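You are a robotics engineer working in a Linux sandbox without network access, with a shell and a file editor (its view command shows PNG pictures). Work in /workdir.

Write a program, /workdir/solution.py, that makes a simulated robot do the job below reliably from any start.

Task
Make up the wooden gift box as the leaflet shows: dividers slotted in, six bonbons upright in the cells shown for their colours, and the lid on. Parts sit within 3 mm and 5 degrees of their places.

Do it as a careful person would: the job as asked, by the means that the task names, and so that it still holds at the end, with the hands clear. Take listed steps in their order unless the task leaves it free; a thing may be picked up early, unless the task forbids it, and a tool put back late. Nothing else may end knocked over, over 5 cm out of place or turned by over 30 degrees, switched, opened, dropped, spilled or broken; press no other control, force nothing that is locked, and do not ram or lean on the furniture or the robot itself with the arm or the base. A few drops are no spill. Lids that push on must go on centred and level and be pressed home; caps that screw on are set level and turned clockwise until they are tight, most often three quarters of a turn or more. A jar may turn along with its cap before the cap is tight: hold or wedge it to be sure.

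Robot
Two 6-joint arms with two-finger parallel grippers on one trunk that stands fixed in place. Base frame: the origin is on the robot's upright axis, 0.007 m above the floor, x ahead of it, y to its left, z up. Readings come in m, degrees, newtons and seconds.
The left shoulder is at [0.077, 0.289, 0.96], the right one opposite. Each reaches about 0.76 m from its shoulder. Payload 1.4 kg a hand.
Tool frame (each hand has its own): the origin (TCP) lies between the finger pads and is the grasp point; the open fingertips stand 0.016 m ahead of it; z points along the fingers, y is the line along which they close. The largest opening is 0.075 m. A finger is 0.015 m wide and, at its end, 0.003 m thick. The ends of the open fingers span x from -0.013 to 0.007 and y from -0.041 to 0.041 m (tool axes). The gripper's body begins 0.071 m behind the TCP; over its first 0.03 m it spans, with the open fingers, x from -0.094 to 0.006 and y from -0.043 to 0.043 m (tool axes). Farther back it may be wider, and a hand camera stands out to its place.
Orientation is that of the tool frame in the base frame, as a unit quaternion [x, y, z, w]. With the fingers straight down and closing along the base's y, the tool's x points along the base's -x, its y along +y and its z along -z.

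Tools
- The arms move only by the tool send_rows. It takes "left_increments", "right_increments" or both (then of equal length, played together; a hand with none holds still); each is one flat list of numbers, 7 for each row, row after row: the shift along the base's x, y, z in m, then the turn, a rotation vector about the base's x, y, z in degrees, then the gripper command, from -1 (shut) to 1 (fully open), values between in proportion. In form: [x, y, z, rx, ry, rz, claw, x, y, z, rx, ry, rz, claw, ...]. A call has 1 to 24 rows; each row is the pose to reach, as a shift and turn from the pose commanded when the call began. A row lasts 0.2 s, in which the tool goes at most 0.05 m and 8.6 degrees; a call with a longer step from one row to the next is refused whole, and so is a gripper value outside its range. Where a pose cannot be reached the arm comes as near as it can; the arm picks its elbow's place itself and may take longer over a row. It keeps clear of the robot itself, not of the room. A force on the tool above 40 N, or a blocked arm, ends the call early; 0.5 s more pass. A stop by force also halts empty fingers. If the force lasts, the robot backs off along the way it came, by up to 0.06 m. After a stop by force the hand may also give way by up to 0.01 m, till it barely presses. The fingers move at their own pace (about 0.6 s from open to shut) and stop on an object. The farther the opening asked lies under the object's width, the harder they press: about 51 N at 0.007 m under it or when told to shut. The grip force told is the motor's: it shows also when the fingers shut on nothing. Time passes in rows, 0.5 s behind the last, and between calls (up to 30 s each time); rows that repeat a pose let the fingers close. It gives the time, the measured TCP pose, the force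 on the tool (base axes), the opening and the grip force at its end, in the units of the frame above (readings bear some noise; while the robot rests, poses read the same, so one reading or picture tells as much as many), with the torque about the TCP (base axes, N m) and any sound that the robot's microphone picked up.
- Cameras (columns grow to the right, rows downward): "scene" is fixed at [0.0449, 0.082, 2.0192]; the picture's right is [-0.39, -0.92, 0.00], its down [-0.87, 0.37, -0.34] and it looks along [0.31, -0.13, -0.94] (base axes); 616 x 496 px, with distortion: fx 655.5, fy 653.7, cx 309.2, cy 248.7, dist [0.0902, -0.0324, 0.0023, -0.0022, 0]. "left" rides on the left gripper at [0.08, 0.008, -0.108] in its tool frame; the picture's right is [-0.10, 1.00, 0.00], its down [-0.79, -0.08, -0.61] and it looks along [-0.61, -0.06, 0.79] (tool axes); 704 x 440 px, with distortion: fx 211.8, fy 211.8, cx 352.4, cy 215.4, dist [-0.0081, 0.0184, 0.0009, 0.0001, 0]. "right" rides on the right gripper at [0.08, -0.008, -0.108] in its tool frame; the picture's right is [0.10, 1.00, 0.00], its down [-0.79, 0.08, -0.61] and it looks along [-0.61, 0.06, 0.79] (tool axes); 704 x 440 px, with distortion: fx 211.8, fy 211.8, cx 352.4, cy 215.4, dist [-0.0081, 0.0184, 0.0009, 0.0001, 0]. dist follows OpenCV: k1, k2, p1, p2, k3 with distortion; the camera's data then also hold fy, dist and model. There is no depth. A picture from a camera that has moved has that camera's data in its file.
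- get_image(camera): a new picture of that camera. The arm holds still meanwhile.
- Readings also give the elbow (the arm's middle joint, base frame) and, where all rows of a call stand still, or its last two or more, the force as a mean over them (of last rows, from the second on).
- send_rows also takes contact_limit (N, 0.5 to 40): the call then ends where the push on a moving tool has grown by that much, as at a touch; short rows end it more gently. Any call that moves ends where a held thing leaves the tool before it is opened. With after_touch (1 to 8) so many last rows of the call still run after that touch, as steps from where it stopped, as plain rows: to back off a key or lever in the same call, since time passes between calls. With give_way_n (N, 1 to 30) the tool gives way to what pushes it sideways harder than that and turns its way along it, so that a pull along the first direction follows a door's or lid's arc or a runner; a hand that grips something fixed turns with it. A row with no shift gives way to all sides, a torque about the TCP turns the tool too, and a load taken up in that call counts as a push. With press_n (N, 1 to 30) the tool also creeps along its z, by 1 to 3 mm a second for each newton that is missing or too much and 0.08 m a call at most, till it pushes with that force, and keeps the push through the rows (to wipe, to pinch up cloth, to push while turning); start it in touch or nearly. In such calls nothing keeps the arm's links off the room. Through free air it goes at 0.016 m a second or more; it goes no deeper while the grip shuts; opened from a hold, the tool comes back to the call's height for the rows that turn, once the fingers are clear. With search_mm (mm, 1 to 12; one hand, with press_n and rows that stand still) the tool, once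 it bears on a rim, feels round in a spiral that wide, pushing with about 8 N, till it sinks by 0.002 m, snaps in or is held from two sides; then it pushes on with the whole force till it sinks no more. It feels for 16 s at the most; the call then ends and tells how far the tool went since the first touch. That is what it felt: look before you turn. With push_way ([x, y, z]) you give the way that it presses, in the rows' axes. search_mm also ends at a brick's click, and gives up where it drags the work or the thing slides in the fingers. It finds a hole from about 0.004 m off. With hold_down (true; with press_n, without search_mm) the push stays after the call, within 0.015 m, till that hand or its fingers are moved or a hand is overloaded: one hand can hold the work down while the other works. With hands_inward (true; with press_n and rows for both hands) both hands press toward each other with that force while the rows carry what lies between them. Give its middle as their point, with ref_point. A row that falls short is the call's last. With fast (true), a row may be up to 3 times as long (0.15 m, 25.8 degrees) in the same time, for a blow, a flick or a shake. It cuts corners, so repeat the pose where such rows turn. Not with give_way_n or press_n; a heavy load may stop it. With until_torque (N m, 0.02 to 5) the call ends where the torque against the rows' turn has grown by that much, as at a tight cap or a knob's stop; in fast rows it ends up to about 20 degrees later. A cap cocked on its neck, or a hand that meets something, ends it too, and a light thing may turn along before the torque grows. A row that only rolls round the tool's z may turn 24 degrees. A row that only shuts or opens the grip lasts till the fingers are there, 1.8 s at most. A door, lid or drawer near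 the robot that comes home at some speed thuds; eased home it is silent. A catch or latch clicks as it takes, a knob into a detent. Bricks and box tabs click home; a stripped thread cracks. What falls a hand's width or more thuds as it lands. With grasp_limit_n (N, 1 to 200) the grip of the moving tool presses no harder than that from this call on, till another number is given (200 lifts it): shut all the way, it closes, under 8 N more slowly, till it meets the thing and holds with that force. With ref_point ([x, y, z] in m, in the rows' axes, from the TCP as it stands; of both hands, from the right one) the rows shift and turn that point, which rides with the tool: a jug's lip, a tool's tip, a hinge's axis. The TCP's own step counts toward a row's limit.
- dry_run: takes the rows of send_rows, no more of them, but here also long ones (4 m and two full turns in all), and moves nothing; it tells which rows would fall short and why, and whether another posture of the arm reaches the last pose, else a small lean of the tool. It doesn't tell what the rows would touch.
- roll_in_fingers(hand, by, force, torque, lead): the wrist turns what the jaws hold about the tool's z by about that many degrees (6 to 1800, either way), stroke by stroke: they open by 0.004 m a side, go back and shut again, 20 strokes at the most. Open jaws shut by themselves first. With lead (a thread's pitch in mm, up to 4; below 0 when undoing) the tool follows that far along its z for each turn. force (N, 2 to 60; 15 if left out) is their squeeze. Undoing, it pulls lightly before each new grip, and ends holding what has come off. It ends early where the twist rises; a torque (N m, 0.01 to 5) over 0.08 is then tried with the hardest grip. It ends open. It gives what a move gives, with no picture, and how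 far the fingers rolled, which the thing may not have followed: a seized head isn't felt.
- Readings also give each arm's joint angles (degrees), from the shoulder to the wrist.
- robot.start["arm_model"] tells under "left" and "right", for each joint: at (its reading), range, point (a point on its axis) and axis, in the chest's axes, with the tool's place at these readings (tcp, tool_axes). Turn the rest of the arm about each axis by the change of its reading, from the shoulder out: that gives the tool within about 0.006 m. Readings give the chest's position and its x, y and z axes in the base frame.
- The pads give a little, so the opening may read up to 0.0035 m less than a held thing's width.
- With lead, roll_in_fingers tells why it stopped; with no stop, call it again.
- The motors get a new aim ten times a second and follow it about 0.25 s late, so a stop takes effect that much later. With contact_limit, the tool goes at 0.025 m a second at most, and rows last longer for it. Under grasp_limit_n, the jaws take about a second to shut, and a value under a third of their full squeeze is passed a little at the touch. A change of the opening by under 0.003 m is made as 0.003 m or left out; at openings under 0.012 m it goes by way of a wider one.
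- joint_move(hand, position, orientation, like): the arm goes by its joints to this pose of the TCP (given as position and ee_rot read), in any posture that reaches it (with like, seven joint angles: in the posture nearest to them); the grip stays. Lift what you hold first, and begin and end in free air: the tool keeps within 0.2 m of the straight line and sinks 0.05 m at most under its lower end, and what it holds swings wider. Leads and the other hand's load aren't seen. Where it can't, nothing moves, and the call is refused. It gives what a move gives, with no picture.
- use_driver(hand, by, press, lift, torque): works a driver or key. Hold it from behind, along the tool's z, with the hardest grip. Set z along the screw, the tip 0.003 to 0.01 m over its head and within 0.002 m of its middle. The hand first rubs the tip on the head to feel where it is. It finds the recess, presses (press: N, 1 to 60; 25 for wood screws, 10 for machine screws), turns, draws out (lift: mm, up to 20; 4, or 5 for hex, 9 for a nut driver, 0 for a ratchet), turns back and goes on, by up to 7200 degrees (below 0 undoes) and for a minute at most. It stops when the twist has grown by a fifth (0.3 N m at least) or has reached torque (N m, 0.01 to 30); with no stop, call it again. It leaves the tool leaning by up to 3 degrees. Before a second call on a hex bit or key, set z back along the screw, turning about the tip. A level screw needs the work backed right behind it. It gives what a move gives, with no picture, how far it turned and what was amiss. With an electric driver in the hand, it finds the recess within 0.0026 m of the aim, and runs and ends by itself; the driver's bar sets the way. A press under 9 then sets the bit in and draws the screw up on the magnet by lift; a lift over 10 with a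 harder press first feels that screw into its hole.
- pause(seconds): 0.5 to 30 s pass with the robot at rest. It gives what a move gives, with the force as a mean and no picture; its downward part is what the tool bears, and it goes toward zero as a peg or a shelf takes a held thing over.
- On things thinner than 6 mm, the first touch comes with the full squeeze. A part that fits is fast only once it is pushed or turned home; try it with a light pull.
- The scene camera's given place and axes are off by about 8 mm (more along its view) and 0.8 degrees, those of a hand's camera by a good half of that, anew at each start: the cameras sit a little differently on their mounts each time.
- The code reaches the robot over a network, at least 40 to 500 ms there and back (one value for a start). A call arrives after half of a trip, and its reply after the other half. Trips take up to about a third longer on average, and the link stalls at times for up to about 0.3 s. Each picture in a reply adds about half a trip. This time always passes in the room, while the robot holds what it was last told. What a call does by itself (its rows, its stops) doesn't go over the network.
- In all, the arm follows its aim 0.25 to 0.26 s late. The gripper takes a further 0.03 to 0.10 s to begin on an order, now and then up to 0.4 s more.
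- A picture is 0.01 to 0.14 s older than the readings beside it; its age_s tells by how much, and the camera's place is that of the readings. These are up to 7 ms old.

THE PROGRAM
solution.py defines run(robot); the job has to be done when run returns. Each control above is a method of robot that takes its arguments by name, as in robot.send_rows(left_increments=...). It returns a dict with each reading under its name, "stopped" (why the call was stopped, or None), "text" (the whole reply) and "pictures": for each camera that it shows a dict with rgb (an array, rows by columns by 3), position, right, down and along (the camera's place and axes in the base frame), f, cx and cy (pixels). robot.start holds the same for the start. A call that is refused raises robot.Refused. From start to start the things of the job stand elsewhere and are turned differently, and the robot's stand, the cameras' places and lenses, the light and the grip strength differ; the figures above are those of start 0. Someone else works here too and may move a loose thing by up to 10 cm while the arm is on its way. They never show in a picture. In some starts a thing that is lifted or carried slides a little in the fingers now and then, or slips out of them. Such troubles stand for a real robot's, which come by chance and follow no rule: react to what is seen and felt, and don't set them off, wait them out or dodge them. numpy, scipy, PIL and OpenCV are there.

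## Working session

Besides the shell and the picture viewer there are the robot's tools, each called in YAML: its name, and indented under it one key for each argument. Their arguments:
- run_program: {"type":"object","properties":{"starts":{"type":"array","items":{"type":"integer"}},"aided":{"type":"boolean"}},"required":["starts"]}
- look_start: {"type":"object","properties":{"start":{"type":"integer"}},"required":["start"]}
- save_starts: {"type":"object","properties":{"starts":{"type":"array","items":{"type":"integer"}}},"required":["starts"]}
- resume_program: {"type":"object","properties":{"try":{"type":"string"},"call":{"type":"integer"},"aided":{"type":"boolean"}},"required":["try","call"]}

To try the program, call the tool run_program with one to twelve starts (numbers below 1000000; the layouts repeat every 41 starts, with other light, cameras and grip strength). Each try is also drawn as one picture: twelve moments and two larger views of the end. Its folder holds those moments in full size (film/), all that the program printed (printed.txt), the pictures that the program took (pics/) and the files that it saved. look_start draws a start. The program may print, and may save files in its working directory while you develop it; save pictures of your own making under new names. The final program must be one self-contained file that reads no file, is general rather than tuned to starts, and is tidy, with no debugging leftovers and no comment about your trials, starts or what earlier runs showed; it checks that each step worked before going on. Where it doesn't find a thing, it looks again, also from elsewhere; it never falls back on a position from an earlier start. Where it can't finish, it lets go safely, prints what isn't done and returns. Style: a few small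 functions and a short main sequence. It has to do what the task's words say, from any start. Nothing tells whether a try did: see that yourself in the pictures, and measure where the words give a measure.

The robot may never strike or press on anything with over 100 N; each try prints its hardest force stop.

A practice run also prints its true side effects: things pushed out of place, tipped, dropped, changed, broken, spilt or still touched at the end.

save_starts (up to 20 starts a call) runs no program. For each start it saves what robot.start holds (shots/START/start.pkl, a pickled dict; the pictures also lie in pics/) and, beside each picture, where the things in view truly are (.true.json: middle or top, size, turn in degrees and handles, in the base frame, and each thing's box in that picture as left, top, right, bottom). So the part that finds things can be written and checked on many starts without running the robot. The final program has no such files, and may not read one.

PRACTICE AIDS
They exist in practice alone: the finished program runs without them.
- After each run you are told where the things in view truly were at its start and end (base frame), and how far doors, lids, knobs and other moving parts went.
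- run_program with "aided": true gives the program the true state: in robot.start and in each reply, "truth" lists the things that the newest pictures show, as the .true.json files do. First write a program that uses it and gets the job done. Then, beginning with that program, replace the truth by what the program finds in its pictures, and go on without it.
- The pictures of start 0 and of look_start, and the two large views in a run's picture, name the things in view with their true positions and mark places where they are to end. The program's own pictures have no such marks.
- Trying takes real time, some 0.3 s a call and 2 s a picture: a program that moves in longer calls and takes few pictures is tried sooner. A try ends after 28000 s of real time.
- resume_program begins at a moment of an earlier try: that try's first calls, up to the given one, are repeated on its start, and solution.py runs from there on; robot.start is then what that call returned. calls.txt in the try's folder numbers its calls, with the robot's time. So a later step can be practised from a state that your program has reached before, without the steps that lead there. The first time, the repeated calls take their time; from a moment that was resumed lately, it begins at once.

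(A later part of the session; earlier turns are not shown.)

```bash
cd /workdir && ls && wc -l src/*.py && cat src/a_geom.py src/b_shapes.py
```

```text
dev
pics
runs
shots
solution.py
src
start0
tmp
   86 src/a_geom.py
  201 src/b_shapes.py
  244 src/c_vision.py
  193 src/d_arm.py
   94 src/e_things.py
  168 src/f_bench.py
  528 src/g_steps.py
   33 src/h_main.py
 1547 total
"""Make up the bonbon gift box: dividers in, six bonbons in their cells, lid on.

Lengths are in mm, angles in degrees, and a pose is a 4 x 4 matrix. The arms' readings are too
rough for these fits, so each part is steered by the hand's camera: the outlines of the part, of
the box and of the fingers are fitted to its pictures.
"""
from collections import namedtuple
from contextlib import suppress
from copy import copy
from functools import cached_property, partial
from itertools import product

import cv2
import numpy as np
from numpy.linalg import inv, norm
from scipy.optimize import least_squares
from scipy.spatial.transform import Rotation


class Trouble(Exception):
    """A step did not go as planned, but may be tried again."""


class Impossible(Exception):
    """The job cannot be finished."""


# ------------------------------------------------------------------------------------- poses

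def pose(position, axes=np.eye(3)):
    position = np.asarray(position, float)
    result = np.zeros(position.shape[:-1] + (4, 4))
    result[..., :3, :3], result[..., :3, 3], result[..., 3, 3] = axes, position, 1
    return result


def displaced(offsets):
    """The poses for rows of three shifts and a rotation vector."""
    offsets = np.array(offsets, float)
    return pose(offsets[..., :3], Rotation.from_rotvec(offsets[..., 3:], degrees=True).as_matrix())


def offsets_of(frame):
    return np.r_[frame[:3, 3], Rotation.from_matrix(frame[:3, :3]).as_rotvec(degrees=True)]


def shift(x=0, y=0, z=0):
    return pose([x, y, z])


def turn(x=0, y=0, z=0, about=(0, 0, 0)):
    return displaced([*about, x, y, z]) @ pose(-np.array(about))


def moved(frames, points):
    return np.asarray(points, float) @ frames[..., :3, :3].swapaxes(-1, -2) + frames[..., None, :3, 3]


def heading(frame):
    return np.degrees(np.arctan2(-frame[0, 1], frame[1, 1]))


def lean(frame):
    return np.degrees(np.arccos(np.clip(frame[2, 2], -1, 1)))


def levelled(frame):
    return pose(frame[:3, 3]) @ turn(z=heading(frame))


def wrapped(angle):
    return (angle + 180) % 360 - 180


def dot(a, b):
    return (a * b).sum(-1, keepdims=True)


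def unit(vectors):
    return vectors / (norm(vectors, axis=-1, keepdims=True) + 1e-9)


def grid(*ranges):
    return np.stack(np.meshgrid(*ranges, indexing="ij"), -1).reshape(-1, len(ranges)).astype(float)


# ------------------------------------------------------------------------------------ shapes

# Brightness, red over green and green over blue (logarithms, less those of the green table
# top), each with its tolerance.
COLOURS = {
    "table": ((0.0, 0.0, 0.0), (0.8, 0.16, 0.15)),
    "wood": ((0.55, 0.40, 0.24), (1.0, 0.16, 0.34)),
    "slat": ((0.0, 0.68, 0.58), (0.9, 0.20, 0.60)),
    "ribbon": ((-0.1, 1.45, 0.25), (0.8, 0.50, 0.50)),
    "brown": ((-0.93, 0.78, 0.22), (0.9, 0.40, 0.52)),
    "green": ((0.0, 0.02, 0.90), (0.9, 0.17, 0.52)),
    "orange": ((0.25, 0.73, 1.10), (0.85, 0.20, 0.55)),
    "pink": ((0.15, 0.78, -0.27), (0.9, 0.35, 0.22)),
    "purple": ((-0.6, 0.88, -1.13), (1.0, 0.58, 0.68)),
    "white": ((0.5, 0.28, -0.06), (0.75, 0.12, 0.12)),
}
RIM, FLOOR = 40.0, 5.0              # heights in the box
CELL_X, CELL_Y = 44.4, 22.45        # middle of a corner cell
LONG, SHORT, SLAT = 67.5, 42.9, 18.0    # half lengths and height of the dividers
PLUG, LID_TOP = 6.5, 12.5           # heights on the lid
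TIP = 16.0                          # from the tool's origin to the fingertips
RACK_TOP, DISH = 17.8, 3.0           # heights of the rack and of the dish's floor
RACK_SLOTS = [shift(x, 0, 12) @ turn(z=90) for x in (-40, 0, 40)]


def ring(x, y, z):
    corners = [(-x, -y, z), (x, -y, z), (x, y, z), (-x, y, z)]
    return [(corners[i - 1], corners[i]) for i in range(4)]


def cuboid(x, y, low, high):
    posts = [((a, b, low), (a, b, high)) for a in (-x, x) for b in (-y, y)]
    return ring(x, y, low) + ring(x, y, high) + posts


def along(edges, step=2.5, least=4):
    """Points spread over the edges, and the direction of the edge at each."""
    points, ways = [], []
    for start, end in np.array(edges, float):
        count = max(least, int(norm(end - start) / step))
        points.append(np.linspace(start, end, count + 2)[1:-1])
        ways.append(np.tile((end - start) / norm(end - start), (count, 1)))
    return np.vstack(points), np.vstack(ways)


def dots(edges):
    return along(edges, step=16, least=3)[0]


class Solid:
    """A thing made of blocks: its edges, and the spots that show (+) or lack (-) a colour.

    Its frame lies in the middle of its underside, x along its length and z up.
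    """

    def __init__(self, blocks, edges, spots, symmetry=180):
        self.blocks, self.edges = np.array(blocks, float), np.array(edges, float)
        self.spots, self.symmetry = spots, symmetry
        self.points, self.ways = along(edges)

    def hides(self, points, eye):
        """Which of the points lie behind this thing, as seen from the eye."""
        rays = (eye - points)[:, None] + 1e-9
        low = (self.blocks.min(1) + 0.1 - points[:, None]) / rays
        high = (self.blocks.max(1) - 0.1 - points[:, None]) / rays
        enters, leaves = np.minimum(low, high).max(2), np.maximum(low, high).min(2)
        return (np.maximum(enters, 0) < leaves).any(1)

    def outline(self, eye):
        shown = ~self.hides(self.points, eye)
        return self.points[shown], self.ways[shown]

    def hulls(self, eye):
        return [grid(*block.T) for block in self.blocks]


def circle(radius, height, count):
    angles = np.linspace(0, 2 * np.pi, count, endpoint=False)
    return np.c_[radius * np.cos(angles), radius * np.sin(angles), [height] * count]


def silhouette(points, eye):
    """The corners of the outline that these points have, as seen from the eye."""
    rays = (points - eye) @ np.linalg.svd([eye])[2].T
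    return points[cv2.convexHull(np.float32(rays[:, 1:] / rays[:, :1]), returnPoints=False).ravel()]


class Dome:
    """A bonbon: a flattened ball in a brown paper cup, which only a brown one is not told from."""

    symmetry = 1

    def __init__(self, colour):
        girth = 13.95 if colour in ("purple", "brown") else 14.1    # a dark one looks slimmer
        middle = 13.2 if colour == "brown" else 14.8
        profile = [(girth * np.cos(a), middle + 10.3 * np.sin(a)) for a in np.linspace(0, 1.5, 12)]
        profile += [(girth + 0.25, 8.1)] + [(13.4, -1.4)] * (colour == "brown")
        self.points = np.vstack([circle(radius, height, 48) for radius, height in profile])
        self.spots = [(colour, np.vstack([circle(11, 14, 12), circle(4, 14, 4)]), 1),
                      (colour, circle(22, 14, 12), -1)]

    def outline(self, eye):
        corners = silhouette(self.points, eye)
        following = np.roll(corners, 1, 0)
        matt = (corners[:, 2] < 20) | (unit(eye)[2] > 0.75)     # seen from low down, its top gleams
        return (corners + following)[matt] / 2, unit(following - corners)[matt]

    def hulls(self, eye):
        return [np.vstack([self.points, circle(13.6, 0, 24)])]


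class TippedDome:
    """A bonbon that lies on its side, with its top toward x."""

    symmetry = 360

    def __init__(self, colour):
        on_side = shift(-12.5, 0, 14.3) @ turn(y=90)
        self.points = moved(on_side, Dome("white").hulls(UP)[0])
        self.rim = moved(on_side, circle(14.3, 9, 0 if colour == "brown" else 32))
        self.spots = [(colour, grid([1, 5], [-7, -2, 2, 7], [26]), 1), (colour, circle(22, 14, 12), -1),
                      (colour, grid([-9], [-9, -3, 3, 9], [26]), 0.5 if colour == "brown" else -0.5)]

    def outline(self, eye):
        corners = silhouette(self.points, eye)
        points, ways = along(list(zip(corners, np.roll(corners, 1, 0))), least=1)
        outward = unit(self.rim - (-3.5, 0, 14.3))
        shown = dot(outward, unit(eye - self.rim))[:, 0] > 0.2
        return np.vstack([points, self.rim[shown]]), np.vstack([ways, np.cross(outward, (1, 0, 0))[shown]])

    def hulls(self, eye):
        return [self.points]


def box_shape():
    walls = [[(-72, s * 43.4, 0), (72, s * 50.4, RIM)] for s in (-1, 1)]
    walls += [[(s * 64.8, -50.4, 0), (s * 72, 50.4, RIM)] for s in (-1, 1)]
    grooves = [((s * 64.8, y, RIM), (s * 72, y, RIM)) for s in (-1, 1) for y in (-3.7, 3.7)]
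    spots = [("wood", dots(ring(68.4, 46.9, RIM)), 1),
             ("wood", dots(ring(78, 56, RIM) + ring(78, 56, 0)), -1),
             ("ribbon", grid([-8, 8], [-35, -20, 20, 35], [RIM]), -0.5)]
    return Solid(walls + [[(-72, -50.4, 0), (72, 50.4, FLOOR)]],
                 cuboid(72, 50.4, 0.5, RIM) + ring(64.8, 43.4, RIM) + grooves, spots)


def lid_shape():
    blocks = [[(-72, -50.4, PLUG), (72, 50.4, LID_TOP)], [(-23.6, -6.6, LID_TOP), (23.6, 6.6, 28)]]
    ribbon = [((x, -50.4, LID_TOP), (x, 50.4, LID_TOP)) for x in (-17.9, 17.9)]
    spots = [("wood", grid([-66, -48, -30, 30, 48, 66], [-45, -22, 22, 45], [LID_TOP]), 1),
             ("ribbon", grid([-9, 9], [-45, -30, 30, 45], [LID_TOP]), 1),
             ("wood", dots(ring(80, 58, LID_TOP)), -1)]
    return Solid(blocks, cuboid(72, 50.4, PLUG, LID_TOP) + cuboid(23.6, 6.6, LID_TOP, 28) + ribbon,
                 spots)


def divider_shape(half):
    spots = [("slat", dots([((-half, 0, z), (half, 0, z)) for z in (12, 17)]), 1),
             ("slat", dots(ring(half + 10, 12, 12)), -1)]
    return Solid([[(-half, -1.5, 0), (half, 1.5, SLAT)]], cuboid(half, 1.5, 0, SLAT), spots)


def rack_shape(dividers):
    """The rack with these (shape, pose) dividers. Once it is touched they may lean in their slots."""
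    blocks, edges = [[(-55, -25, 0), (55, 25, RACK_TOP)]], cuboid(55, 25, 0.3, RACK_TOP)
    edges += [moved(slot, [(-25, side, 5.8), (25, side, 5.8)])
              for slot in RACK_SLOTS[:3 - len(dividers)] for side in (-1.9, 1.9)]
    spots = [("table", dots(ring(66, 36, 9)), 0.4), ("table", dots(ring(50, 20, RACK_TOP)), -0.7)]
    for shape, slot in dividers:
        blocks.append(moved(slot, shape.blocks[0]))
        edges += [moved(slot, edge) for edge in shape.edges[:4 if len(dividers) < 3 else None]]
    if dividers:
        spots[:0] = [("slat", np.vstack([moved(slot, shape.spots[i][1]) for shape, slot in dividers]), weight)
                     for i, weight in enumerate((1, -0.5))]
    return Solid(blocks, edges, spots, symmetry=360)


def finger_corners(opening, side):
    """The corners of a finger's outline in the tool frame: down its back, up its outer side."""
    corners = np.array([(-33.7, 0.9, -16.1), (-6.7, 0, TIP), (6, 0, TIP), (6, 2.7, TIP),
                        (6.2, 7.4, -11.3), (6.1, 15.7, -31.1)])
    return (corners + [0, opening / 2, 0]) * [1, side, 1]


def finger_edges(opening):
    chains = [finger_corners(opening, side)[::side] for side in (-1, 1)]
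    return [edge for chain in chains for edge in zip(chain, chain[1:])]


def gripper_hulls(opening):
    """What the gripper hides from its camera, as convex pieces in the tool frame."""
    hulls = [grid([-94, 6], [-52, 52], [-71, -88]), grid([-60, 6], [-60, 60], [-59, -71])]
    for side in (-1, 1):
        corners = finger_corners(max(opening, 0), side)
        root = np.array([(-68, 0, -60), (6, 0, -60), (6, 26, -48), (6, 27, -66)]) + [0, opening / 2, 0]
        hulls += [corners[:5], np.vstack([corners[[0, 2, 4, 5]], root * [1, side, 1]])]
    return hulls


BOX, LID = box_shape(), lid_shape()
```

```bash
cd /workdir && cat src/c_vision.py src/d_arm.py
```

```text
# ------------------------------------------------------------------------------------ seeing

PATCH = 5


def camera_pose(picture):
    axes = np.c_[picture["right"], picture["down"], picture["along"]]
    return pose(np.array(picture["position"]) * 1000, Rotation.from_matrix(axes).as_matrix())


def blurred(image, sigma):
    return cv2.GaussianBlur(image, (0, 0), sigma)


def sample(image, pixels, method=cv2.INTER_LINEAR):
    """The image's values at these places; zero outside it."""
    flat = pixels.reshape(-1, pixels.shape[-2], 2).astype(np.float32)
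    parts = [cv2.remap(image, flat[i:i + 30000], None, method) for i in range(0, len(flat), 30000)]
    return np.concatenate(parts).reshape(pixels.shape[:-1] + image.shape[2:])


def tones_of(rgb):
    red, green, blue = cv2.split(np.log(blurred(np.float32(rgb), 1) + 12))
    return np.dstack([(red + green) / 2, red - green, green - blue])


def table_tone(pictures):
    """How this camera shows the green table top; other colours are measured against it."""
    some = np.vstack([tones_of(picture["rgb"])[::3, ::3].reshape(-1, 3) for picture in pictures])
    some = some[(some[:, 0] > 3.7) & (some[:, 2] > -0.1) & (some[:, 2] < 0.5)]
    return np.median(some[some[:, 1] < np.percentile(some[:, 1], 4) + 0.14], 0)


class View:
    """A picture, the pose of its camera, and which of its pixels nothing known covers."""

    def __init__(self, picture, camera, cast=0):
        self.picture, self.camera, self.cast = picture, camera, cast
        self.rgb = picture["rgb"].astype(np.float32)
        red, green, blue = cv2.split(self.rgb + 12)
        self.layers = np.dstack([self.rgb, 50 * np.log(2 * red / (green + blue))])
        self.clear = np.zeros(self.rgb.shape[:2], np.float32)
        self.clear[4:-4, 4:-4] = 1
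        self.colour_maps = {}

    def pixels(self, frames, points):
        seen = moved(inv(self.camera) @ frames, points)
        depth = np.maximum(seen[..., 2], 1)
        x, y = np.clip(seen[..., 0] / depth, -4, 4), np.clip(seen[..., 1] / depth, -4, 4)
        lens, r = self.picture, x * x + y * y
        k1, k2, p1, p2, k3 = lens.get("dist", np.zeros(5))
        within = np.minimum(r, 4)
        gain = 1 + within * (k1 + within * (k2 + within * k3))
        u = x * gain + 2 * p1 * x * y + p2 * (r + 2 * x * x)
        v = y * gain + 2 * p2 * x * y + p1 * (r + 2 * y * y)
        return np.stack([u * lens["f"] + lens["cx"], v * lens.get("fy", lens["f"]) + lens["cy"]], -1)

    def eye(self, frame):
        return (inv(frame) @ self.camera)[:3, 3]

    def without(self, frame, hulls):
        """This view, less what these convex pieces of a thing at that pose hide."""
        view = copy(self)
        view.clear, view.colour_maps = self.clear.copy(), {}
        for points in hulls:
            polygon = cv2.convexHull(self.pixels(frame, points).round().astype(np.int32))
            cv2.fillConvexPoly(view.clear, polygon, 0)
            cv2.polylines(view.clear, [polygon], True, 0, 4)
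        return view

    def shows(self, pixels):
        return sample(self.clear, pixels) > 0.9

    @cached_property
    def tones(self):
        return np.minimum(tones_of(self.rgb) - self.cast, np.float32([9, 1.5, 1.2]))

    def colour(self, name):
        """From 1 where a pixel has this colour to -1 where it has not; 0 where it is covered."""
        if name not in self.colour_maps:
            middle, spread = np.float32(COLOURS[name])
            distance = (((self.tones - middle) / spread) ** 2).sum(2)
            self.colour_maps[name] = (2 / (1 + distance ** 3) - 1) * self.clear
        return self.colour_maps[name]

    @cached_property
    def edge_field(self):
        """Strength and direction of the picture's edges, as products of the gradient."""
        smooth = blurred(self.layers, 0.8)
        dx, dy = cv2.Sobel(smooth, -1, 1, 0) / 8, cv2.Sobel(smooth, -1, 0, 1) / 8
        field = np.dstack([(dx * dx).sum(2), 2 * (dx * dy).sum(2), (dy * dy).sum(2)])
        return field / (field[..., :1] + field[..., 2:] + 100)

    def project(self, shape, frame):
        """The shape's visible outline: points, their pixels, and the normals in the picture."""
        points, ways = shape.outline(self.eye(frame))
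        pixels = self.pixels(frame, points)
        run = self.pixels(frame, points + ways) - pixels
        normals = run[:, ::-1] * [1, -1] / (norm(run, axis=1, keepdims=True) + 1e-9)
        shown = self.shows(pixels)
        if shown.sum() < max(12, len(shown) / 6):
            raise Trouble("too little of it is in view")
        return points[shown], pixels[shown], normals[shown]

    def edges_near(self, pixels, normals, reach):
        """How far along each normal the likeliest edge lies, and how strong it is."""
        steps = np.arange(-reach - 1.5, reach + 1.6, 0.5)
        lines = pixels[:, None] + steps[:, None] * normals[:, None]
        beside = (normals[:, ::-1] * [1, -1])[:, None]
        profile = sum(sample(self.layers, lines + k * beside, cv2.INTER_CUBIC) for k in (-1, 0, 1)) / 3
        slope = norm(profile[:, 2:] - profile[:, :-2], axis=2)
        before, here, after, steps = slope[:, :-2], slope[:, 1:-1], slope[:, 2:], steps[2:-2]
        peaks = here * ((here >= before) & (here > after) & self.shows(lines[:, 2:-2]))
        best = np.arange(len(peaks)), (peaks * np.exp(-(steps / reach) ** 2)).argmax(1)
        bend = np.minimum(before[best] - 2 * here[best] + after[best], -1e-3)
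        return steps[best[1]] + np.clip((before[best] - after[best]) / bend, -1, 1) / 4, peaks[best]


def colour_score(view, shape, frames):
    """How well the colours suit the shape at each of these poses, from -1 to 1."""
    total = sum(weight * sample(view.colour(colour), view.pixels(frames, points)).mean(-1)
                for colour, points, weight in shape.spots)
    return total / sum(abs(weight) for _, _, weight in shape.spots)


def colour_share(view, shape, frame):
    """The share of the shape's visible surface that has its main colour."""
    colour, points, _ = shape.spots[0]
    pixels = view.pixels(frame, points)
    return (sample(view.colour(colour), pixels) > 0).sum() / max(view.shows(pixels).sum(), 1)


def fit(view, shape, guess, freedom, reaches=(5, 3, 2, 1.5), pivot=np.eye(4)):
    """Pull the shape's outline onto the picture's edges: its pose and the share that matches.

    The freedom tells how far it may lie from the guess, along and about the pivot's axes.
    """
    def frames(offsets):
        return guess @ pivot @ displaced(offsets) @ inv(pivot)

    offsets, stiffness = np.zeros(6), 1 / np.square(freedom, dtype=float)
    for reach in reaches:
        points, pixels, normals = view.project(shape, frames(offsets))
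        gaps, strength = view.edges_near(pixels, normals, reach)
        nudged = view.pixels(frames(offsets + 0.01 * np.eye(6)), points)
        slopes = ((nudged - pixels) * normals).sum(2).T / 0.01
        trust, step = np.clip((strength - 4) / 25, 0, 1), np.zeros(6)
        for scale in (reach / 2, reach / 3, reach / 4, reach / 5):
            weights = trust / (1 + ((gaps - slopes @ step) / scale) ** 2) * 4
            step = np.linalg.solve(slopes.T * weights @ slopes + np.diag(stiffness),
                                   slopes.T * weights @ gaps - stiffness * offsets)
        offsets += step
    return frames(offsets), np.mean((abs(gaps - slopes @ step) < 0.7) & (strength > 6))


def home_in(view, shape, guess):
    """The pose near the guess that colours and edges support best, found on ever finer grids."""
    for step, count in ((6, 4), (2, 2)):
        points, _, normals = view.project(shape, guess)
        points, (nx, ny) = points[::2], normals[::2].T
        eye = view.eye(guess)
        pixel = norm(eye) / view.picture["f"]
        across = np.arange(-count, count + 1) * step * min(pixel, 1.0)
        turns = np.arange(-2, 3) * step / 2 if shape.symmetry > 1 else [0]
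        offsets = grid(across, across, np.array([-1, 0, 1]) * step * 0.008, [0], [0], turns)
        offsets[:, :3] = offsets[:, :3] * [1, 1, 0] + offsets[:, 2:3] * eye
        frames = guess @ displaced(offsets)
        field = blurred(view.edge_field * view.clear[..., None], step / 2 / max(pixel, 1))
        field = sample(field, view.pixels(frames, points))
        edges = (field * np.c_[nx * nx, nx * ny, ny * ny]).sum(2).mean(1)
        guess = frames[(2 * edges + colour_score(view, shape, frames)).argmax()]
    return guess


def patches(height):
    """The middles of the squares in which the table is mapped."""
    return grid(np.arange(150, 800, PATCH), np.arange(-450, 550, PATCH), [height]).reshape(650 // PATCH, -1, 3)


def sweep(view, shape, height, area):
    """The likeliest poses of the shape anywhere in this area of the table."""
    colour, points, _ = shape.spots[0]
    pixels = view.pixels(shift(z=points[:, 2].mean()), patches(height))
    hits = np.uint8(sample(cv2.dilate(view.colour(colour), np.ones((3, 3))), pixels) > 0)
    size = 2 * int(norm(points[:, :2], axis=1).min() / PATCH) + 1
    places = patches(height)[cv2.dilate(hits, np.ones((size, size))) & area > 0]
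    if not len(places):
        return []
    frames = np.concatenate([pose(places) @ turn(z=angle) for angle in range(0, shape.symmetry, 10)])
    scores = np.concatenate([colour_score(view, shape, frames[i:i + 4000])
                             for i in range(0, len(frames), 4000)])
    found = []
    while len(found) < 3 and scores.max() > 0.25:
        found.append(frames[scores.argmax()])
        apart = norm(frames[:, :2, 3] - found[-1][:2, 3], axis=1)
        scores[(apart < 20) & (frames[:, :3, 0] @ found[-1][:3, 0] > 0.8)] = -1
    return found


def best_match(view, shape, guesses, freedom):
    """The best pose that any of the guesses leads to and its quality; no pose if none is sound."""
    solid = isinstance(shape, Solid)

    def starts(guess):
        yield guess
        yield home_in(view, shape, guess)
        if solid and best is not None:      # one side of a wall is like the other
            yield from guess @ pose(circle(4, 0, 8))
            ways = np.array([(1, 0, 0), (0, 1, 0), unit(view.eye(best))])
            yield from levelled(best) @ pose(np.vstack([np.zeros(3), 7 * ways, -7 * ways]))

    best, best_quality, best_score = None, 0, -np.inf
    for guess in guesses:
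        with suppress(Trouble):
            for start in starts(guess):
                frame, quality = fit(view, shape, start, freedom)
                rise = frame[2, 3] - guess[2, 3]
                score = quality - 0.03 * (rise / freedom[2]) ** 2 * solid
                sound = quality > 0.55 and abs(rise) < 3 * freedom[2] + 0.02 * norm(view.eye(guess))
                sound &= lean(inv(guess) @ frame) < 4 + 2 * freedom[3]
                sound &= colour_share(view, shape, frame) > 0.4 or quality > 0.8 and solid
                if sound and score > best_score + 0.02:
                    best, best_quality, best_score = frame, quality, score
                if best_score > 0.96:
                    return best, best_quality
    return best, best_quality


def find_mount(pictures, listed, opening):
    """Where the camera truly sits on its hand, from the dark fingers in its pictures."""
    view = View({**pictures[0], "rgb": np.max([p["rgb"] for p in pictures], 0)}, listed)
    fingers = Solid([[(0, 0, 90), (1, 1, 91)]], finger_edges(opening), [])
    fingers.points, fingers.ways = along(fingers.edges, least=10)
    points, _, normals = view.project(fingers, np.eye(4))
    frames = pose(grid(*[np.arange(-13.5, 14, 1.5)] * 3))
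    pixels, light = view.pixels(frames, points), np.log(blurred(view.rgb[..., 1], 1) + 10)
    contrast = sample(light, pixels + 2 * normals) - sample(light, pixels - 2 * normals)
    guess = frames[np.minimum(contrast, 0.6).mean(1).argmax()]
    tool, quality = fit(view, fingers, guess, (5, 5, 5, 0.3, 0.3, 0.3), (3, 2, 1.5))
    if quality < 0.7:
        raise Trouble("a hand's camera does not show its fingers clearly")
    return inv(tool) @ listed


# -------------------------------------------------------------------------------------- arms

UP = np.array([0.0, 0, 1])
DOWN = turn(y=180)
REACH = 510     # from the shoulder to the wrist's first joint
GENTLY = 1      # newtons of grip on a bonbon
FIRMLY = 4.2    # from a firmer grip the fingers spring far apart when they open
SNUG = 31.2     # the opening that just clears a bonbon


def hand_pose(x, y, z, yaw=0, tilt=0):
    """The tool pose whose fingertips reach down to this point, turned and leaning back."""
    height = z + 6 * abs(np.sin(np.radians(tilt)))
    return shift(x, y, height) @ turn(z=yaw) @ turn(y=-tilt) @ DOWN @ shift(z=-TIP)


def posture(side, tools):
    """A point on each of the arm's six joint axes, and those axes, at these tool poses."""
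    x, z = tools[..., :3, 0], tools[..., :3, 2]
    wrist = tools[..., :3, 3] - 43.8 * x - 166.2 * z
    foot = np.broadcast_to([60.0, 300 * side, 960], wrist.shape)
    out = unit((wrist - foot) * [1, 1, 0])
    across = np.cross(UP, out)
    down = unit(z - dot(z, across) * across)
    shoulder, cuff = foot + 20 * out, wrist - 74 * down
    way = unit(cuff - shoulder)
    span = dot(cuff - shoulder, way)
    ahead = np.minimum((span ** 2 + 264 ** 2 - 252.2 ** 2) / (2 * span), 264)
    elbow = shoulder + ahead * way + np.sqrt(264 ** 2 - ahead ** 2) * np.cross(way, across)
    return ([foot, shoulder, elbow, cuff, wrist, wrist],
            [np.cross(out, across), across, across, across, np.cross(down, across), z])


def slack(side, tools):
    """How far these tool poses lie inside the arm's limits, in mm or degrees."""
    (_, shoulder, elbow, cuff, _, _), (_, across, _, _, _, z) = posture(side, tools)
    down = unit(z - dot(z, across) * across)
    bend = np.arccos(np.clip(dot(unit(cuff - elbow), down), -1, 1))
    roll = np.arctan2(dot(tools[..., :3, 0], across), dot(tools[..., :3, 1], across))
    ahead, _, high = np.split(moved(tools, [(80, 0, -108)])[..., 0, :], 3, -1)
    off_body = np.maximum(ahead - 185, np.minimum(ahead - 140, high - 866))     # of the camera
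    return np.concatenate([REACH - norm(cuff - shoulder, axis=-1, keepdims=True), off_body,
                           99 - np.degrees(bend), 112 - abs(np.degrees(roll))], -1).min(-1)


def within_reach(side, tools):
    """These tool poses, drawn in toward the shoulder where the arm is too short for them."""
    (_, shoulder, _, cuff, _, _), _ = posture(side, tools)
    excess = np.maximum(norm(cuff - shoulder, axis=-1, keepdims=True) - REACH - 2, 0)
    return pose(excess * unit((shoulder - cuff) * [1, 1, 0])) @ tools


def skewing(side, tools, errors):
    """The motion of the tool that these errors of the joints' angles make."""
    motion = np.eye(4)
    for point, axis, error in zip(*posture(side, tools), errors):
        motion = motion @ displaced(np.concatenate([point, axis * error], -1)) @ pose(-point)
    return motion


def eased(count):
    return (1 - np.cos(np.linspace(0, np.pi, int(np.ceil(count * np.pi / 2)) + 2)[1:])) / 2


def straight(start, end, step):
    """Poses from start to end, setting off and arriving gently, at most `step` apart."""
    change = offsets_of(inv(start) @ end)
    shares = eased(max(norm(change[:3]) / step, norm(change[3:]) / min(step / 2, 7)))
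    return list(start @ displaced(shares[:, None] * change))


def swing(side, start, end):
    """Poses from start to end that turn the hand the way round that its wrist allows."""
    def values(tool):
        across = posture(side, tool)[1][1]
        facing = np.degrees(np.arctan2(-across[0], across[1]))
        yaw, *rest = Rotation.from_matrix((tool @ DOWN)[:3, :3]).as_euler("ZYX", degrees=True)
        return np.r_[tool[:3, 3], facing + wrapped(yaw - facing), rest]

    change = values(end) - values(start)
    rows = values(start) + eased(max(norm(change[:3]) / 40, abs(change[3:]).sum() / 7))[:, None] * change
    return list(pose(rows[:, :3], Rotation.from_euler("ZYX", rows[:, 3:], degrees=True).as_matrix()) @ DOWN)


class Hand:
    """One arm with its gripper and camera."""

    def __init__(self, robot, name, side):
        self.robot, self.name, self.side = robot, name, side
        self.errors, self.cast, self.claw, self.spread = np.zeros(6), 0, 1.0, 75
        self.held, self.hold, self.grasp, self.taken_at = None, None, np.eye(4), None
        self.note(robot.start)
        self.command, self.sag = self.reading, np.zeros(3)
        self.mount = inv(self.reading) @ camera_pose(robot.start["pictures"][name])

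    def note(self, reply):
        axes = Rotation.from_quat(reply[self.name + "_ee_rot"]).as_matrix()
        self.reading = pose(np.array(reply[self.name + "_position"]) * 1000, axes)
        self.opening = reply[self.name + "_gripper_width"] * 1000
        self.squeeze = reply[self.name + "_grip_force"]

    @property
    def tool(self):
        return skewing(self.side, self.reading, self.errors) @ self.reading

    def send(self, rows, **limits):
        try:
            reply = self.robot.send_rows(**{self.name + "_increments": np.ravel(rows).tolist()}, **limits)
        except self.robot.Refused as refusal:
            raise Trouble(f"the {self.name} arm refuses to move: {refusal}") from None
        self.note(reply)
        return reply

    def follow(self, path, **limits):
        """Take the tool through these poses, allowing for the joints' errors and their sag."""
        aims = path = np.array(path)
        for _ in range(4):
            aims = inv(skewing(self.side, aims, self.errors)) @ path
        aims, shortfall = within_reach(self.side, pose(-self.sag) @ aims), np.zeros(6)
        for some in np.array_split(aims, (len(aims) + 23) // 24):
            some = some @ displaced(np.linspace(shortfall, 0, len(some)))
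            turns = Rotation.from_matrix((some @ inv(self.command))[:, :3, :3]).as_rotvec(degrees=True)
            rows = np.c_[(some - self.command)[:, :3, 3] / 1000, turns, [self.claw] * len(some)]
            reply = self.send(rows, **limits)
            self.command = self.reading if reply["stopped"] or "out of reach" in reply["text"] else some[-1]
            shortfall = offsets_of(inv(some[-1]) @ self.command)
            if reply["stopped"]:
                raise Trouble(f"the {self.name} hand was stopped: {reply['stopped']}")

    def allow_for_lag(self, share):
        self.sag += share * np.clip((self.reading - self.command)[:3, 3] - self.sag, -5, 5)

    def glide(self, *targets, step=10, sway=0, **limits):
        """Go straight from target to target, swaying this far to either side on the way."""
        stops = [self.tool, *targets]
        path = [tool for start, end in zip(stops, targets) for tool in straight(start, end, step)]
        path = [tool @ shift(y=sway * np.sin((len(path) - i) * np.pi / 4)) for i, tool in enumerate(path)]
        self.follow(path + stops[-1:], **limits)

    def settle(self, target):
        """Come down on the target from above: the joints' friction then acts alike each time."""
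        self.glide(shift(z=7) @ target, target, step=3)
        self.allow_for_lag((0.8, 0.9, 0.55))

    def press(self, force):
        """Push straight down with about this many newtons, and ease off again."""
        with suppress(Trouble):
            self.glide(shift(z=-20) @ self.tool, step=2, contact_limit=force)
        self.glide(shift(z=-2) @ self.tool)

    def travel(self, target, height):
        """Go to the target, with the tool no lower than this height on the way across."""
        start, end = (shift(z=max(0, height - p[2, 3])) @ p for p in (self.tool, target))
        self.follow(straight(self.tool, start, 15) + swing(self.side, start, end)
                    + straight(end, target, 15) + [target])
        self.allow_for_lag(0.4)

    def grip(self, opening, force=200):
        self.claw = min(opening / 37.5 - 1, 1.0)
        self.send([0, 0, 0, 0, 0, 0, self.claw] * 3, grasp_limit_n=force)

    def close_on(self, thing):
        self.grip(0, GENTLY if thing.soft else 200)

    def release(self):
        """Open by the least step that the fingers make, and keep them firmly there."""
        for _ in range(3):
            wanted = self.opening + 2.8
            self.grip(wanted, GENTLY)
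            if self.opening > wanted - 0.8:
                break
        self.grip(wanted)
        self.held = None

    def pinch(self):
        """Close on a bonbon from close by, and anew if the grip turns out rather firm."""
        for _ in range(5):
            self.grip(SNUG)
            self.grip(0, GENTLY)
            if self.squeeze < FIRMLY:
                break

    def is_gripping(self):
        return self.hold.least < self.opening < self.hold.width + 1.2

    def view(self, picture, reading):
        tool = skewing(self.side, reading, self.errors) @ reading
        return View(picture, tool @ self.mount, self.cast).without(tool, gripper_hulls(self.opening))

    def look(self):
        return self.view(self.robot.get_image(camera=self.name)["pictures"][self.name], self.reading)
```

```bash
cd /workdir && cat src/e_things.py src/f_bench.py
```

```text
# ------------------------------------------------------------------------------------ things

Hold = namedtuple("Hold", "spot tool width least cost")
Plan = namedtuple("Plan", "hand facing hold way")


class Thing:
    """A thing of the job: where it was last seen, how to hold it, and its seat in the box."""

    def __init__(self, name, shape, holds=(), seat=np.eye(4), insert=None, check=None, tipped=None):
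        self.name, self.shape, self.holds, self.seat = name, shape, holds, seat
        self.insert, self.check = insert, check
        self.tipped = tipped                        # a bonbon as it is when it lies on its side
        self.kind = name.split()[-1]
        self.soft, self.round = self.kind == "bonbon", isinstance(shape, Dome)
        self.home, self.offset = None, np.eye(4)    # what it stands in, and its pose there
        self.lost, self.done, self.plan = True, False, None

    @property
    def pose(self):
        return self.home.pose @ self.offset if self.home else self.offset

    def place(self, frame, home=None):
        self.home, self.offset, self.lost = home, inv(home.pose) @ frame if home else frame, False

    def lose(self, near):
        self.home, self.offset, self.lost = None, near, True


def holds(place, yaw, width, best_tilt, tilts, cost=0, roll=0, least=None):
    tips = pose(place) @ turn(z=yaw)
    return [Hold(tips @ shift(z=4), tips @ turn(x=roll) @ hand_pose(0, 0, 0, 0, tilt), width,
                 least or 0.9 * width - 1.9, cost + ((tilt - best_tilt) / 10) ** 2) for tilt in tilts]


def strain(hand, tools):
    """A cost that grows as these poses, and the way down to them, near the arm's limits."""
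    room = np.minimum(slack(hand.side, tools), slack(hand.side, shift(z=45) @ tools))
    return np.where(room > 0, np.maximum(1 - room / 20, 0) ** 2 * 2, np.inf)


def crowding(frame, hold):
    """A cost for fingers in a bonbon's cell: beside a wall they can open only if they lean off it."""
    cell, tool = (frame[:2, 3] / (CELL_X, CELL_Y)).round(), frame @ hold.tool
    backward, sideways, _ = cell @ tool[:2, :3].round()
    off_middle = abs((frame[:2, 3] - cell * (CELL_X, CELL_Y)) @ tool[:2, 1])
    roll = np.sign(tool[2, 1].round(1))
    if off_middle > 1 or sideways and roll != sideways or backward > 0 and lean(tool @ DOWN) > 27:
        return np.inf
    return 2 + 4 * abs(tool[0, 1]) if sideways else abs(roll)


def hindrance(bench, bonbon, tools):
    """A cost for what stands in the way of the open fingers, or of the camera's sight of the bonbon."""
    others = np.vstack([moved(other.pose, other.shape.points) for other in bench.things
                        if other is not bonbon and not other.lost])
    others = others[norm(others - bonbon.pose[:3, 3], axis=1) < 30 + others[:, 2] - bench.table]
    gaps = others[:, None, None] - moved(tools, along(finger_edges(44) + [((0, 0, TIP), (30, 0, -30))], 6)[0])
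    return ((norm(gaps[..., :2], axis=-1) < 5) & (gaps[..., 2] > -3)).any(0).sum(-1)


def plans(bench, thing, seats):
    """All ways to take the thing to these seats, each with its costs."""
    def turns(step):
        return [turn(z=angle) for angle in range(0, 360, max(step, thing.shape.symmetry))]

    facings = turns(90 if thing.home else 15)
    in_hand = [(hand, hand.hold) for hand in bench.hands if hand.held is thing]
    for hand, hold in in_hand or product([hand for hand in bench.hands if not hand.held], thing.holds):
        tools = thing.pose @ facings @ hold.tool
        costs = strain(hand, tools) + hold.cost + [abs(heading(tool)) / 200 for tool in tools]
        if thing.soft and thing.home:
            costs += [crowding(frame, hold) for frame in thing.offset @ facings]
        elif thing.soft:
            costs += hindrance(bench, thing, tools)
        for way in turns(90):
            cost = (0 if in_hand else costs.min()) + (crowding(thing.seat @ way, hold) if thing.soft else 0)
            if cost < np.inf:
                tools = seats @ way @ hold.tool
                yield (cost + strain(hand, tools) - slack(hand.side, tools) / 500,
                       Plan(hand, facings[costs.argmin()], hold, way))


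def best_plan(bench, thing, seat):
    cost, plan = min(plans(bench, thing, seat), key=lambda way: way[0], default=(np.inf, None))
    if cost == np.inf:
        raise Impossible(f"no hand can take the {thing.name} to its place")
    return plan


def least_costs(bench, thing, seats):
    return np.min([np.full(len(seats), 100.0)] + [cost for cost, _ in plans(bench, thing, seats)], 0)


# ------------------------------------------------------------------------------ the work place

# Where the left hand looks over the table from (x, y, z, yaw, tilt); the right one mirrors them.
LOOKOUTS = [(320, 300, 930, -30, 5), (400, 200, 890, 25, 15), (440, 60, 890, -15, 20),
            (320, 40, 920, -45, 5), (290, 130, 920, 5, 0)]
PARKED = (300, 420, 930, 0, 5)
RESTING = (20, 20, 3, 0.7, 0.7, 10)


class Bench:
    """The hands, and what is known of the table and the things on it."""

    def __init__(self, robot, parts):
        self.hands = [Hand(robot, "left", 1), Hand(robot, "right", -1)]
        self.parts, self.table, self.mishaps = parts, 740.0, 0
        self.top = self.bare = None     # maps of the table's top, and of where nothing stands on it
        self.box = Thing("box", BOX, [hold for y in (-46.9, 46.9)
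                                      for hold in holds((0, y, RIM - 12), 0, 7, 20, range(0, 46, 5))])
        self.rack = Thing("rack", None)
        self.things = [self.box, self.rack] + parts
        for divider, slot in zip(parts, RACK_SLOTS):
            divider.place(slot, self.rack)
        self.shape_rack()

    def shape_rack(self):
        self.rack.shape = rack_shape([(p.shape, p.offset) for p in self.parts if p.home is self.rack])

    def go(self, hand, target, height=76):
        """Take the hand to the target above everything on the table, with the other one aside."""
        for other in self.hands:
            if other is not hand and norm((other.tool - station(other, PARKED))[:3, 3]) > 40:
                other.travel(station(other, PARKED), self.table + 110)
        hand.travel(target, self.table + (90 if hand.held is self.box else height))

    def find(self, view, thing, least=0.6):
        """Note where the view shows the thing; tells whether it does, with at least this quality."""
        if thing.home:
            if self.find(view, thing.home) and thing.home is self.rack:
                frame, _ = fit(view, thing.shape, thing.pose, (2, 0.3, 0.1, 6, 0.1, 0.3))
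                thing.offset = thing.offset @ shift(x=(inv(thing.pose) @ frame)[0, 3])
            return not thing.home.lost
        height = thing.pose[2, 3] - self.table
        likely = height if thing.soft else np.clip(height, 0, 3)
        guesses = [shift(z=likely - height) @ levelled(thing.pose)] if abs(height) < 20 else []
        frame, quality = best_match(view, thing.shape, guesses, RESTING)
        if quality < 0.8:
            guesses += sweep(view, thing.shape, self.table, self.top)
            frame, quality = best_match(view, thing.shape, guesses, RESTING)
        expected = quality > 0 and norm((frame - thing.pose)[:3, 3]) < 25
        thing.lost = quality < (least if expected else 0.8)
        if not thing.lost:
            turned, symmetry = heading(inv(frame) @ thing.pose), thing.shape.symmetry
            thing.place(frame @ turn(z=symmetry * round(turned / symmetry)))
        return not thing.lost

    def green(self, view):
        """The map of where the view shows the bare table top."""
        return sample(view.colour("table"), view.pixels(np.eye(4), patches(self.table))) > 0.3

    def unobstructed(self, view, hand):
        """The hand's view, less what it holds and the near side of the table behind the robot's stand."""
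        if hand.held:
            frame = hand.tool @ hand.grasp
            view = view.without(frame, hand.held.shape.hulls(view.eye(frame)))
        if view.camera[0, 3] < 200:
            near = patches(self.table)[(self.green(view).sum(1) > 5).argmax(), 0, 0]
            view = view.without(shift(near, view.camera[1, 3], self.table),
                                [grid([-120, 0], range(-150, 151, 50), [0])])
        return view

    def inside(self, view, thing, frame):
        """The view of a thing at this pose in the box, less what stands before it."""
        eye, spot = view.eye(self.box.pose), (inv(self.box.pose) @ frame)[:3, 3]
        walls = [] if thing.shape is LID else list(BOX.blocks[:4])
        hulls = []
        if thing.soft:
            walls += [moved(part.seat, part.shape.blocks[0]) for part in self.parts[:3] if part.done]
            hulls += [moved(part.offset, part.shape.points) for part in self.parts if part.round
                      and part.home and norm(eye - part.offset[:3, 3]) < norm(eye - spot) - 10]
        for wall in walls:
            axis, middle = np.ptp(wall, axis=0).argmin(), wall.mean(0)
            if ((eye - middle) * np.sign(middle - spot))[axis] > -4:
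                hulls.append(grid(*wall.T))
        return view.without(self.box.pose, hulls)


def station(hand, values):
    return hand_pose(*np.multiply(values, [1, hand.side, 1, hand.side, 1]))


def calibrate(bench, sightings):
    """Find the joints' errors that make all views agree, with things level and on one table."""
    hands, things, readings, seen = map(np.array, zip(*sightings))
    flat = np.array([not thing.round for thing in things])

    def places(errors):
        frames = readings @ seen
        for hand, own in zip(bench.hands, errors.reshape(2, 6)):
            mine = hands == hand
            frames[mine] = skewing(hand.side, readings, own)[mine] @ frames[mine]
        return frames

    def disagreement(errors):
        frames = places(errors)
        apart = [frames[things == thing, :3, 3] - np.median(frames[things == thing, :3, 3], 0)
                 for thing in dict.fromkeys(things)]
        return np.r_[np.vstack(apart).ravel() / 2.5, np.degrees(frames[flat, :2, 2]).ravel() / 0.7,
                     (frames[flat, 2, 3] - np.median(frames[flat, 2, 3])) / 2,
                     errors / np.tile([1, 1.5, 1.5, 3, 3, 3], 2)]

    errors = least_squares(disagreement, np.zeros(12), loss="soft_l1").x
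    for hand, own in zip(bench.hands, errors.reshape(2, 6)):
        hand.errors = own
    frames = places(errors)
    bench.table = np.median(frames[flat, 2, 3])
    rays = (frames - readings @ [hand.mount for hand in hands])[:, :3, 3]
    frames[~flat, :3, 3] += (rays * (bench.table + DISH - frames[:, 2:3, 3]) / rays[:, 2:])[~flat]
    for thing in dict.fromkeys(things):
        own = frames[things == thing]
        thing.place(levelled(min(own, key=lambda frame: norm(own - frame, axis=(1, 2)).sum())))


def map_table(bench, views):
    """Note where the views show the table's top to be bare, and how far it extends."""
    bench.bare = np.any([bench.green(view) for view in views], 0)
    outlines, _ = cv2.findContours(np.uint8(bench.bare), cv2.RETR_EXTERNAL, cv2.CHAIN_APPROX_SIMPLE)
    bench.top = cv2.fillConvexPoly(np.zeros(bench.bare.shape, np.uint8),
                                   cv2.convexHull(max(outlines, key=cv2.contourArea)), 1)


def survey(bench):
    """Look over the table with both hands: find the things, the bare top and the arms' errors."""
    shots, sightings = [], []
    for hand in bench.hands:
        for lookout in LOOKOUTS:
            bench.go(hand, station(hand, lookout))
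            shots.append((hand, hand.look().picture, hand.reading))
        pictures = [picture for owner, picture, _ in shots if owner is hand]
        hand.mount, hand.cast = find_mount(pictures, hand.mount, hand.opening), table_tone(pictures)
    map_table(bench, [Hand.view(*shot) for shot in shots])
    for hand, picture, reading in shots:
        view = hand.view(picture, reading)
        for thing in [thing for thing in bench.things if not thing.home]:
            freedom = (20, 20, 12, 0.1, 0.1, 0.1) if thing.round else (20, 20, 12, 4, 4, 10)
            guesses = sweep(view, thing.shape, bench.table, bench.top)
            frame, quality = best_match(view, thing.shape, guesses, freedom)
            if quality > (0.85 if thing.round else 0.75):
                sightings.append((hand, thing, reading, hand.mount @ inv(view.camera) @ frame))
    if not any(sighting[1] is bench.box for sighting in sightings):
        raise Trouble("the box is nowhere to be seen")
    calibrate(bench, sightings)
    map_table(bench, [Hand.view(*shot) for shot in shots])


def looks_around(bench, near):
    """Views from one lookout after another, first with the hand that is nearer to this place."""
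    for hand in sorted(bench.hands, key=lambda hand: norm((hand.tool - near)[:3, 3])):
        for lookout in [] if hand.held else LOOKOUTS[::-1]:
            bench.go(hand, station(hand, lookout))
            yield hand.look()


def locate(bench, thing):
    """Look for the thing if it is not where it was last seen."""
    thing = thing.home or thing
    if thing.lost and not any(bench.find(view, thing) for view in looks_around(bench, thing.pose)):
        raise Impossible(f"the {thing.name} is nowhere to be seen")
```

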